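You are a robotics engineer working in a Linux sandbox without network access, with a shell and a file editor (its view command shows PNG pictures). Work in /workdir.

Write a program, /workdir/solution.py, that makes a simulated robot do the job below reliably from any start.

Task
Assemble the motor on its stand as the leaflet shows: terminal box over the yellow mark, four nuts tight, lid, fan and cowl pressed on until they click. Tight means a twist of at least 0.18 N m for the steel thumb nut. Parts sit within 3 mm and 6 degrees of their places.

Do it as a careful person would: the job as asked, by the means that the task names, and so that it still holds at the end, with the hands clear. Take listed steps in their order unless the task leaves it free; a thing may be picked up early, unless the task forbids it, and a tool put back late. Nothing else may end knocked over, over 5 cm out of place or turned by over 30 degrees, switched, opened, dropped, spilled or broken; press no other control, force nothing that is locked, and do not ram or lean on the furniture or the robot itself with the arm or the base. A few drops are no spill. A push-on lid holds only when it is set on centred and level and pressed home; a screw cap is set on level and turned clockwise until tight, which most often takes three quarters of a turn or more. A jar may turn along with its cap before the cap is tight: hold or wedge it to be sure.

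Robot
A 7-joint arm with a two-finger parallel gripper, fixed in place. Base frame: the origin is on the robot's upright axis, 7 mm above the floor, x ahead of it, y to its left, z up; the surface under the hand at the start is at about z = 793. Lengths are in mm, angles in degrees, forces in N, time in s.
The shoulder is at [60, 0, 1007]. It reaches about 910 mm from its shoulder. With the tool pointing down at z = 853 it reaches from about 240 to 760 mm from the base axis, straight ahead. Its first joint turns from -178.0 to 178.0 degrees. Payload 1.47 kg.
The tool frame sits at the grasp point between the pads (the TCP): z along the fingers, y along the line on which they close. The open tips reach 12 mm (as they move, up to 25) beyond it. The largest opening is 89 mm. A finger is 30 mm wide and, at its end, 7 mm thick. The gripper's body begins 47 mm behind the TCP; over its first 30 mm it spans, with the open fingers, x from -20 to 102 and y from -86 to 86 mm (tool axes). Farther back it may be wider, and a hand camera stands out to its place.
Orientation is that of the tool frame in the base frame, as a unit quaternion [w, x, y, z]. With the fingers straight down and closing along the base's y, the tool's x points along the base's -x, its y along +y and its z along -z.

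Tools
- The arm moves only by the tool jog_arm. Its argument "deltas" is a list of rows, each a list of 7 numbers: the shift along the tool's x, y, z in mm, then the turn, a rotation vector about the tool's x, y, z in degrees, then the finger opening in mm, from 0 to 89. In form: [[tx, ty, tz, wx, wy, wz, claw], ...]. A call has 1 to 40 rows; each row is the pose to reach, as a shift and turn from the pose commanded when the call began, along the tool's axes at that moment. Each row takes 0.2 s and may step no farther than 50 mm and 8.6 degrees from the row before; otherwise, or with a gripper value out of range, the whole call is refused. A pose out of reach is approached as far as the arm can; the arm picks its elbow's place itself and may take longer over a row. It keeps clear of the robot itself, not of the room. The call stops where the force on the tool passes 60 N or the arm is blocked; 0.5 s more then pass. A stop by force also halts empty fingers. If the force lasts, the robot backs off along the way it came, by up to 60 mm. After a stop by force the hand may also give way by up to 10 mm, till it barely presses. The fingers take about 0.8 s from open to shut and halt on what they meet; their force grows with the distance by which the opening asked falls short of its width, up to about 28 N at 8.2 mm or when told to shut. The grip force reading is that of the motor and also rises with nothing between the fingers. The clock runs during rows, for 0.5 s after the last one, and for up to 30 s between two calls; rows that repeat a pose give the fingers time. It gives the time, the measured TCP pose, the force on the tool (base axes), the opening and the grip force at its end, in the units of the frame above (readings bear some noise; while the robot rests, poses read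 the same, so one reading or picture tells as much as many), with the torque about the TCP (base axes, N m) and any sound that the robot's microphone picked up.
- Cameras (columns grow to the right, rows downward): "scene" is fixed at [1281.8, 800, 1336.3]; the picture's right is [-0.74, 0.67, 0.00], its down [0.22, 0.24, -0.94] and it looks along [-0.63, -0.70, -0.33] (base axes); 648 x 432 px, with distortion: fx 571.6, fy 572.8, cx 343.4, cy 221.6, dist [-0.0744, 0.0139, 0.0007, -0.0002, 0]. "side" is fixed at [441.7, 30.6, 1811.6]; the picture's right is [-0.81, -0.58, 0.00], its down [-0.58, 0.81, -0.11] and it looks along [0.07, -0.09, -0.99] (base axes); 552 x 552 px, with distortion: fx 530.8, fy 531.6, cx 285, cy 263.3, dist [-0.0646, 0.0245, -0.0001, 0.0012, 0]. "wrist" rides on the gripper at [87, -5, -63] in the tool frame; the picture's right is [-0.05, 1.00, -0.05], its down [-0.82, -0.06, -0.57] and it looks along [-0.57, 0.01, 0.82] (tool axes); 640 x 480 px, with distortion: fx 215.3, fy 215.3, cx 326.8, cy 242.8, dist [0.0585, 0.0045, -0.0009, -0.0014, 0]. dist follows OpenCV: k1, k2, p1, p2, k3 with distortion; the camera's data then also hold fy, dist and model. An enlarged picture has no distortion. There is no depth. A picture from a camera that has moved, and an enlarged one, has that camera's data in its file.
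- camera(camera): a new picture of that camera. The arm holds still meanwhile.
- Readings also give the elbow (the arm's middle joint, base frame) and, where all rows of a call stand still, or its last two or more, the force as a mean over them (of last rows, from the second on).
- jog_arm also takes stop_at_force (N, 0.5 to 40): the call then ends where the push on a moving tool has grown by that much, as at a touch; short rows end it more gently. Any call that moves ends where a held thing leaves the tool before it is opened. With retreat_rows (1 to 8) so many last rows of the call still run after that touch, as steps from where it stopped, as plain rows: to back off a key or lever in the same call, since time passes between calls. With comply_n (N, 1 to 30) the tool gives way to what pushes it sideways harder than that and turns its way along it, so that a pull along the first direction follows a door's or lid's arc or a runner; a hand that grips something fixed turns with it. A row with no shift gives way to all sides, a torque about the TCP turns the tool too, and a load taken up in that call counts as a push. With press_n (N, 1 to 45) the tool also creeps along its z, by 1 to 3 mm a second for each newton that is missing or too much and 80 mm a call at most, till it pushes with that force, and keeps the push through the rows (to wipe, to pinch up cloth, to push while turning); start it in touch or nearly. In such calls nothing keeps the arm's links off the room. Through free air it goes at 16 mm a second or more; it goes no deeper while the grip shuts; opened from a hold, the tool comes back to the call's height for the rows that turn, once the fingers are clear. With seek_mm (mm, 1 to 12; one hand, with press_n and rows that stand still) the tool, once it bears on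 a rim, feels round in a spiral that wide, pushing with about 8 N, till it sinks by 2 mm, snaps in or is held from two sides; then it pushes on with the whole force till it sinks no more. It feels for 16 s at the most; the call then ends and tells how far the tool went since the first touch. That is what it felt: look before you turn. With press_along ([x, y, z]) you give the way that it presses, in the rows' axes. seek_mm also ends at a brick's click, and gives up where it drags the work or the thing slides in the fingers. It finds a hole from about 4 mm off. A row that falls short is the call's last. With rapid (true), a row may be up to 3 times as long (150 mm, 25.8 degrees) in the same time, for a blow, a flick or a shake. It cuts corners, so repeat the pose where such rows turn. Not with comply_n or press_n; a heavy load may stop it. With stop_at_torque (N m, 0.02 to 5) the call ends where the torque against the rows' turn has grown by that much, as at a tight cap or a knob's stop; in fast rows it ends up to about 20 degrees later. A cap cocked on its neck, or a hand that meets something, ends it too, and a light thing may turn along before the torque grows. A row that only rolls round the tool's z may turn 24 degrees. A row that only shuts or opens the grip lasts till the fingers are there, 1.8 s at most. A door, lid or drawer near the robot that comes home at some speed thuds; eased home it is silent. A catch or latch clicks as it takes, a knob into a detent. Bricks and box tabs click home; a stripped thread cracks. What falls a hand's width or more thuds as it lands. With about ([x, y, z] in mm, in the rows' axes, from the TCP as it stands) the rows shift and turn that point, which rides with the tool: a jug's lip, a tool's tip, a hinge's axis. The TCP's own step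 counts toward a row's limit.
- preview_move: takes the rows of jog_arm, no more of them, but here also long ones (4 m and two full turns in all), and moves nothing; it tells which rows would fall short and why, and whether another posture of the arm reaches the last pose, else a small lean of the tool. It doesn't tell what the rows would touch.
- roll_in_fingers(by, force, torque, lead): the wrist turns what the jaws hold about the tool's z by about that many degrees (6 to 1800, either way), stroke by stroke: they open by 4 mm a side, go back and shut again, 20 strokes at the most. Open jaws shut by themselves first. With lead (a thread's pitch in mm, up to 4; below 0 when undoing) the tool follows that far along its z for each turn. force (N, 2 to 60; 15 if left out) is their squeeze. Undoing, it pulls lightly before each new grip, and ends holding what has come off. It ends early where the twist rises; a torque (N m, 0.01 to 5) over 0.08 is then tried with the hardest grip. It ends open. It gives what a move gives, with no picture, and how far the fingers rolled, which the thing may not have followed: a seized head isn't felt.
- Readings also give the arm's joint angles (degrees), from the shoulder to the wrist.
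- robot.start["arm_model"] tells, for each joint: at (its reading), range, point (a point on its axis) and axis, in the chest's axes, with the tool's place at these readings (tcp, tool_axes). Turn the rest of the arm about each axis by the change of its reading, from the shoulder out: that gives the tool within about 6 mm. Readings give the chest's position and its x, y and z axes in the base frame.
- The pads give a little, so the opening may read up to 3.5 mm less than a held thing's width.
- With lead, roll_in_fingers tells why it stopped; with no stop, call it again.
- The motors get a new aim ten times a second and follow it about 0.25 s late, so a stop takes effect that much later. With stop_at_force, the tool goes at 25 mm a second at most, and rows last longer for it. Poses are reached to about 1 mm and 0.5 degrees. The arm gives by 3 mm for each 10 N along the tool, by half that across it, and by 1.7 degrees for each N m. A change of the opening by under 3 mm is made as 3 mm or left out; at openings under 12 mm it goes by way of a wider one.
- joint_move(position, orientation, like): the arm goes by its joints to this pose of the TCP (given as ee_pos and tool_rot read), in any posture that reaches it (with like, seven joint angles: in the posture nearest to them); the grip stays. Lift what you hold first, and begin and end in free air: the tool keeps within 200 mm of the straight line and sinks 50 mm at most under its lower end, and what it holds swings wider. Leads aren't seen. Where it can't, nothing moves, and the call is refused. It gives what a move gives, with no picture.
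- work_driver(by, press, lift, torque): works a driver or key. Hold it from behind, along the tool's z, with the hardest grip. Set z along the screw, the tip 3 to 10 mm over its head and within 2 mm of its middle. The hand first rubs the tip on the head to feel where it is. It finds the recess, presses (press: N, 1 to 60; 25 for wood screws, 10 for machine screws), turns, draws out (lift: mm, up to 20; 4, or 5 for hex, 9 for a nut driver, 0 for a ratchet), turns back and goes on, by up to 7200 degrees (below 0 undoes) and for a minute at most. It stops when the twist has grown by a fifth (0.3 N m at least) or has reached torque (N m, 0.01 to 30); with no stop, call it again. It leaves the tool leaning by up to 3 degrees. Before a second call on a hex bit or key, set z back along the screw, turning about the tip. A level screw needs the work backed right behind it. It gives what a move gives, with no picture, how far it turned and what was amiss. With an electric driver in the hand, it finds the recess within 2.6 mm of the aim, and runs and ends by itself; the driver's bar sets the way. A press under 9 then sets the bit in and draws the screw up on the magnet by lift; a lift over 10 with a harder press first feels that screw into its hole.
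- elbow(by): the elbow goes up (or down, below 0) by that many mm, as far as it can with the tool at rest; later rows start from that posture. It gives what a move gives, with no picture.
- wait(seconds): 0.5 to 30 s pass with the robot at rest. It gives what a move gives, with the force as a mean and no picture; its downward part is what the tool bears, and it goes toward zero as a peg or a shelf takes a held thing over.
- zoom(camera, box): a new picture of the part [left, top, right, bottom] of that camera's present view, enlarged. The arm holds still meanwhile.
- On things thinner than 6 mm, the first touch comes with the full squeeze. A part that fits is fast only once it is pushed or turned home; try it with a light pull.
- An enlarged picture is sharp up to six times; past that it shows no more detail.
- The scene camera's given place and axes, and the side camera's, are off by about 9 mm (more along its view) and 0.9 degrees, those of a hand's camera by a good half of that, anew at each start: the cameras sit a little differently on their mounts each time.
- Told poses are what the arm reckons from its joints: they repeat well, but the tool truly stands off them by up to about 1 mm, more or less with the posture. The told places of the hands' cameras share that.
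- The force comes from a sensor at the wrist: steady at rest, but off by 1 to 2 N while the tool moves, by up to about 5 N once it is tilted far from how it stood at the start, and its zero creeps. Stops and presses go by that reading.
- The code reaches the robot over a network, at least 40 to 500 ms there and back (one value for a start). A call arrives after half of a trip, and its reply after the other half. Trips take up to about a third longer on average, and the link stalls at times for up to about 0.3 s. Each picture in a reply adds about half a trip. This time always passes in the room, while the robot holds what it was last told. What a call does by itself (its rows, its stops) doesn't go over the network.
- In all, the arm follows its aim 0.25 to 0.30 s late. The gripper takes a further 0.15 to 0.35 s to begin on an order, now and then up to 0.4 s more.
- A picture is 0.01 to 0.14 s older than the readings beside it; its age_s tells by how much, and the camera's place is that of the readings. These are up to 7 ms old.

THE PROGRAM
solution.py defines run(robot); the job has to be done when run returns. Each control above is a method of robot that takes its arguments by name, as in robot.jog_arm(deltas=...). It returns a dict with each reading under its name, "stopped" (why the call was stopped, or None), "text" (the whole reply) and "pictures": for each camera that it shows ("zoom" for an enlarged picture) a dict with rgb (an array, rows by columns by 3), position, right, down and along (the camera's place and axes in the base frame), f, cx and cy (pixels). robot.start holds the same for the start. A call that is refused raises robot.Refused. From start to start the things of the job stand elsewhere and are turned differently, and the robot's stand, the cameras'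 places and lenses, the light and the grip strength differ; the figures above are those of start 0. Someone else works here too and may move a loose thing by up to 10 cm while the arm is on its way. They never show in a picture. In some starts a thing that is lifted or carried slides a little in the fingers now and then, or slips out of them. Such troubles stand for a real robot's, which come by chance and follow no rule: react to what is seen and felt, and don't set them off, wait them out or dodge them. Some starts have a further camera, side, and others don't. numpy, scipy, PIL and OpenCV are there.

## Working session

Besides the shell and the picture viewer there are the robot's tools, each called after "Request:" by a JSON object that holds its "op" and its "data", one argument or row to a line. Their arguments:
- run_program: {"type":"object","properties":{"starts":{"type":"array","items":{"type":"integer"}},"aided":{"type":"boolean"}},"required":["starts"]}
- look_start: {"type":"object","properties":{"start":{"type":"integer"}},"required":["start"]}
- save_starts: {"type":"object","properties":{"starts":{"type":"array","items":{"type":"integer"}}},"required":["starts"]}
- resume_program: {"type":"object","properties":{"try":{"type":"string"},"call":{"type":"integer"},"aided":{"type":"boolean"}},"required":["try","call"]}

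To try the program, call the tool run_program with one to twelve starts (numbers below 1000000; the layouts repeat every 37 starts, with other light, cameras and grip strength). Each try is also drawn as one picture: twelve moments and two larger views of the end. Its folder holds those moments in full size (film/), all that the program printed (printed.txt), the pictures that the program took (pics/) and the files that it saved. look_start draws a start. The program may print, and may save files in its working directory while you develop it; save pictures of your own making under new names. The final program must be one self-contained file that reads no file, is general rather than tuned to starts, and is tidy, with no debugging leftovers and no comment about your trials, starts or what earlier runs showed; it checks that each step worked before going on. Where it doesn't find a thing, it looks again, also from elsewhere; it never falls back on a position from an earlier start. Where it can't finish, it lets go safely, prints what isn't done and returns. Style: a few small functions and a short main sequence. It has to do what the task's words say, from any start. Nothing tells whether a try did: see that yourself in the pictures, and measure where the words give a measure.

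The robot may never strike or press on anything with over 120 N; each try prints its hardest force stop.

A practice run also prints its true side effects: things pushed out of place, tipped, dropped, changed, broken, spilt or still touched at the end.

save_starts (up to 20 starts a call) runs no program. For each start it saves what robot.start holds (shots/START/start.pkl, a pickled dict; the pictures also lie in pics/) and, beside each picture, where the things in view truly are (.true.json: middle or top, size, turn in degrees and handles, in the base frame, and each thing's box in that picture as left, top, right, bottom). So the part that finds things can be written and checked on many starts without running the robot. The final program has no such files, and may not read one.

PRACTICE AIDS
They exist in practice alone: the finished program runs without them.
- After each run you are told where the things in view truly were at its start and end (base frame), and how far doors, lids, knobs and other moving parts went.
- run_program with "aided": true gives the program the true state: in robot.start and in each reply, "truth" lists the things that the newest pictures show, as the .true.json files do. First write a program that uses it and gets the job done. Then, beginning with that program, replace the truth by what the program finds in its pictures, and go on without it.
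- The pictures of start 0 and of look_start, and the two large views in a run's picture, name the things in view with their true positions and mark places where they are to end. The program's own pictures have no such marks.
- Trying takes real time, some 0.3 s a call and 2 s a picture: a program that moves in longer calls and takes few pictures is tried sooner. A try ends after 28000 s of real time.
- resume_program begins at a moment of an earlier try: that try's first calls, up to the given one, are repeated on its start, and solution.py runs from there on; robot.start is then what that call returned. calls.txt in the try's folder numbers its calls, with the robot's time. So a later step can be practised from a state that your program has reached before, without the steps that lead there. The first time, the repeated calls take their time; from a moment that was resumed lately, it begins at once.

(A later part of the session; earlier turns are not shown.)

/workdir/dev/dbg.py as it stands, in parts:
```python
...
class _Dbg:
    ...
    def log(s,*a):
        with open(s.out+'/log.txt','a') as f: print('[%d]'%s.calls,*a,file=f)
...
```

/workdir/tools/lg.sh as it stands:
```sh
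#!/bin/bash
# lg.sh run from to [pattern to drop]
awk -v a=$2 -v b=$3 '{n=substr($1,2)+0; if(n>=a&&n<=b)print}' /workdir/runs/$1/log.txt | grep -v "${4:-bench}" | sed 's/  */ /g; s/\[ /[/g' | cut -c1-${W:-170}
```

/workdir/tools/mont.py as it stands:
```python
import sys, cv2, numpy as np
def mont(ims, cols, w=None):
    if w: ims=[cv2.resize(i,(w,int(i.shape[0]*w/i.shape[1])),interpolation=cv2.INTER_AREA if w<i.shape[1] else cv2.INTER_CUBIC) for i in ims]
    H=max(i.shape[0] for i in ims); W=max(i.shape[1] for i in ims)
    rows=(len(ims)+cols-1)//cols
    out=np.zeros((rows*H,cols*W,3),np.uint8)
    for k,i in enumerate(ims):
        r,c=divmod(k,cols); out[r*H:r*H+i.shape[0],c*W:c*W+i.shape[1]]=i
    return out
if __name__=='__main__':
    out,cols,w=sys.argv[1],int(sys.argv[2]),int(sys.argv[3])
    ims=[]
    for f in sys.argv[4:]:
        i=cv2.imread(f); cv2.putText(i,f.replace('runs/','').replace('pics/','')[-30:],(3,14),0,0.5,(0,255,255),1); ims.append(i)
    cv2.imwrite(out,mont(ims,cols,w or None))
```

Request:
{"op": "resume_program", "data": {
  "try": "033_start9",
  "call": 33
}}

```text
start 9: the program crashed; ended at 87 s after 14 calls; force stops 0; side effects: mo bearing0 is still touched; picture: runs/036_start9/film.png
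truly, at the start (base frame, mm): ball bearing middle [411.0, 111.0, 799.0], turned -117.0 degrees; ball bearing middle [398.0, 385.0, 799.0], turned 76.0 degrees; stator middle [604.0, 277.0, 835.0], turned -69.0 degrees; rotor middle [458.0, 220.0, 813.0], turned 135.0 degrees; end shield middle [597.0, -40.0, 804.0], turned 158.0 degrees; terminal board middle [732.0, 315.0, 805.0], turned -35.0 degrees; steel thumb nut middle [622.0, 361.0, 803.0], turned -63.0 degrees; steel thumb nut middle [625.0, -134.0, 803.0], turned 143.0 degrees; steel thumb nut middle [696.0, 133.0, 803.0], turned 163.0 degrees; steel thumb nut middle [453.0, -49.0, 803.0], turned -42.0 degrees; terminal box lid middle [377.0, 222.0, 808.0], turned 143.0 degrees; cooling fan middle [513.0, -152.0, 807.0], turned 12.0 degrees; fan cowl middle [726.0, -56.0, 814.0], turned -5.0 degrees; motor stand middle [593.0, 111.0, 867.0], turned -97.0 degrees
truly, at the end (base frame, mm): ball bearing middle [72.0, 723.0, 1242.0], turned 11.0 degrees; ball bearing middle [398.0, 385.0, 799.0], turned 76.0 degrees; stator middle [604.0, 277.0, 835.0], turned -69.0 degrees; rotor middle [458.0, 220.0, 813.0], turned 135.0 degrees; end shield middle [597.0, -40.0, 804.0], turned 158.0 degrees; terminal board middle [732.0, 315.0, 805.0], turned -35.0 degrees; steel thumb nut middle [622.0, 361.0, 803.0], turned -63.0 degrees; steel thumb nut middle [625.0, -134.0, 803.0], turned 143.0 degrees; steel thumb nut middle [696.0, 133.0, 803.0], turned 163.0 degrees; steel thumb nut middle [453.0, -49.0, 803.0], turned -42.0 degrees; terminal box lid middle [377.0, 222.0, 808.0], turned 143.0 degrees; cooling fan middle [513.0, -152.0, 807.0], turned 12.0 degrees; fan cowl middle [726.0, -56.0, 814.0], turned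 -5.0 degrees
Traceback (most recent call last):
  File "solution.py", line 1475, in run
    p=robot.zoom(camera='scene',box=[int(x) for x in (u[0]-1.5*h,u[1]-h,u[0]+1.5*h,u[1]+h)])['pictures']['zoom']
      ~~~~~~~~~~^^^^^^^^^^^^^^^^^^^^^^^^^^^^^^^^^^^^^^^^^^^^^^^^^^^^^^^^^^^^^^^^^^^^^^^^^^^^
  File "solution.py", line 1448, in g
    r=f(**kw); DBG.calls+=1
Refused: -703 is not a number from 0 to 432
```

```bash
cd /workdir && cat > tools/ins.py <<'EOF'
import sys,re,glob,collections
D=collections.defaultdict(list)
for f in sorted(sum((glob.glob('/workdir/runs/%s/log.txt'%a) for a in sys.argv[1:]),[])):
    cur=None; nb=0
    for l in open(f):
        m=re.search(r'PLAN seat on (.*) w ',l)
        if m: cur=[]; D[m[1]].append(cur)
        m=re.search(r'\] gap ([-\d.]+)',l)
        if m and cur is not None: cur.append(m[1])
        m=re.search(r'pressed \[([^\]]*)\] \[([^\]]*)\] (\w+)',l)
        if m and cur is not None: cur.append('P%d%s'%(float(m[1].split()[2]),m[3][0]))
for k,v in D.items(): print(k[-22:],':',' | '.join(' '.join(c if len(c)<8 else c[:3]+['..%d..'%len(c)]+c[-2:]) for c in v if c))
EOF
python3 tools/ins.py '033*'; tools/lg.sh 033_start17 87 122 'bench\|STEP' | cut -c1-130 | head -24
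```

```text
stand ball bearing : 1.6 | 1.8 | 1.9 | 1.8 | 2.2 | 2.6 | 1.9 | 3.1 | 0.6 | 2.4 | 1.9 | 2.4
stand stator : 0.1 | 1.0 | 0.1 | 0.4 | 0.7 | -0.1 | -0.9 | -0.4
stator terminal board : 7.2 7.2 7.0 ..12.. 7.1 0.1 | 0.0 | 6.9 6.9 6.9 ..17.. 6.8 -0.4 | -0.0 | 6.9 7.0 7.0 ..32.. 6.6 6.7 | 7.9 8.0 7.9 ..32.. 8.0 7.7 | 1.3 | 0.1 | -0.2 | 4.8 1.6
tator terminal box lid : 2.3 2.1 P20s | 0.9 P33s | 0.6 P11s | 3.9 0.6 P20s | 0.7 P18s | 4.0 0.9 P24s | 33.5 33.4 33.6 ..15.. 1.0 P41s
rotor holder rotor : -0.3 | 0.1 | 0.5 | 1.1 | 0.1 | 0.0 | -0.7
stand rotor : -1.3 | -1.8 | -0.8 | 0.6 | 1.1 | -0.6
rotor ball bearing : 41.2 P24N | -0.5 | 38.4 P12N | -0.5 | -0.5 | 39.7 P21N
stand end shield : -0.3 | -0.5 | -0.4 | 1.1 | 1.6
stand thumb nut : -0.3 | 0.1 | -0.2 | 0.1 | 0.1 | 0.1 | -0.3 | 0.1 | -0.2 | -0.4 | 0.2 | -0.1 | 0.6 | -0.2 | 0.1 | 0.1 | -0.1 | 0.1 | -0.0
end shield cooling fan : 0.3 P21s | 0.3 P35s | -0.0 P6s | 0.3 P12s
end shield fan cowl : 0.5 P13s | 0.9 P19s | 0.7 P11s | 2.5 2.1 P41s
[87] PLAN seat on stand stator w 70.8 tilt 0 cost 0.9 r659 att [0. 0. -119.] bend 64 -> r544 att [-0. 0. -41.] bend 57
[89] fit018 stator [629.6 330.16 790.59] yaw -174.4 tilt 0.0 score 0.68 see
[93] fit019 stator [629.49 329.84 790.59] yaw -175.0 tilt 0.0 score 0.76 take
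[93] fit020 stator [629.6 330.04 790.04] yaw -173.3 tilt 0.2 score 0.71 take
[93] took stator opening 70.8 off [0.15 0.13 -0.34 0.01 -0.16 0.55]
[96] fit021 stator [460.53 367.27 866.99] yaw -85.4 tilt 0.6 score 0.82 check_load
[96] slid 1.40 [-0.23 -0.6 0.86 -0.83 -0.03 1.37] opening 70.8
[97] fit022 stand [461.1 367.55 790.68] yaw -88.3 tilt 0.0 score 0.54 see
[97] base moved [0.05 -0.12 0. 0. -0. 0.01]
[99] gap 0.7 [0.1 -1.5 -2.3] [0.33 0.15]
[102] fit023 stator [460.97 367.77 838.05] yaw -88.0 tilt 0.1 score 0.64 see
[102] sits? stator [-0.23 -0.13 -0.62] tilt 0.1 yaw 0.4 score 0.64
[102] sits? stator [-0.23 -0.13 -0.62] tilt 0.1 yaw 0.4 score 0.64
[104] sits? terminal board [-118.53 89.26 -93.97] tilt 0.0 yaw 6.1 score 0.79
[104] PLAN seat on stator terminal board w 28 tilt 0 cost 5.3 r649 att [-0. 0. -41.] bend 58 -> r502 att [-0. 0. -45.] bend 56
[106] fit024 terminal board [493.56 486.51 790.7 ] yaw 97.8 tilt 0.0 score 0.61 see
[110] fit025 terminal board [493.2 486.36 790.7 ] yaw 97.6 tilt 0.0 score 0.56 take
[110] fit026 terminal board [492.35 486.32 789.78] yaw 97.4 tilt 1.1 score 0.57 take
[110] took terminal board opening 28.1 off [-0.87 -0.05 0.23 -0.12 0.11 0.34]
[113] fit027 terminal board [405.91 365.96 922.76] yaw 91.7 tilt 0.6 score 0.60 check_load
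[113] slid 0.32 [0.09 0.55 -0.72 0.6 0.02 0.26] opening 28.1
[114] fit028 stator [460.28 367.71 838.68] yaw -88.4 tilt 0.0 score 0.62 see
[114] base moved [-0.18 -0.82 0. 0. 0. -0.03]
[116] gap 6.9 [0. 0.3 0.3] [-0.01 0.93]
```

```bash
cd /workdir && grep -n "took" runs/035_start7/log.txt | cut -c1-40; ls runs/035_start7/fit | tr '\n' ' '; rm -f tmp/a.jpg; python3 tools/mont.py tmp/a.jpg 3 420 $(ls runs/035_start7/fit/01[01]_*) runs/033_start9/fit/*_c79.jpg
```

```text
5:[9] took stator opening 70.7 off [ 0.4
17:[35] took stator opening 70.7 off [-0
27:[56] took stator opening 70.4 off [-0
001_0_c5.jpg 002_0_c9.jpg 003_0_c9.jpg 004_0_c11.jpg 005_0_c13.jpg 006_0_c15.jpg 007_0_c17.jpg 008_0_c19.jpg 009_0_c26.jpg 010_0_c31.jpg 011_0_c35.jpg 012_0_c35.jpg 013_0_c37.jpg 014_0_c39.jpg 015_0_c41.jpg 016_0_c43.jpg 017_0_c45.jpg 018_0_c52.jpg 019_0_c56.jpg 020_0_c56.jpg 021_0_c58.jpg 022_0_c60.jpg 023_0_c62.jpg 024_0_c64.jpg 025_0_c66.jpg 
```

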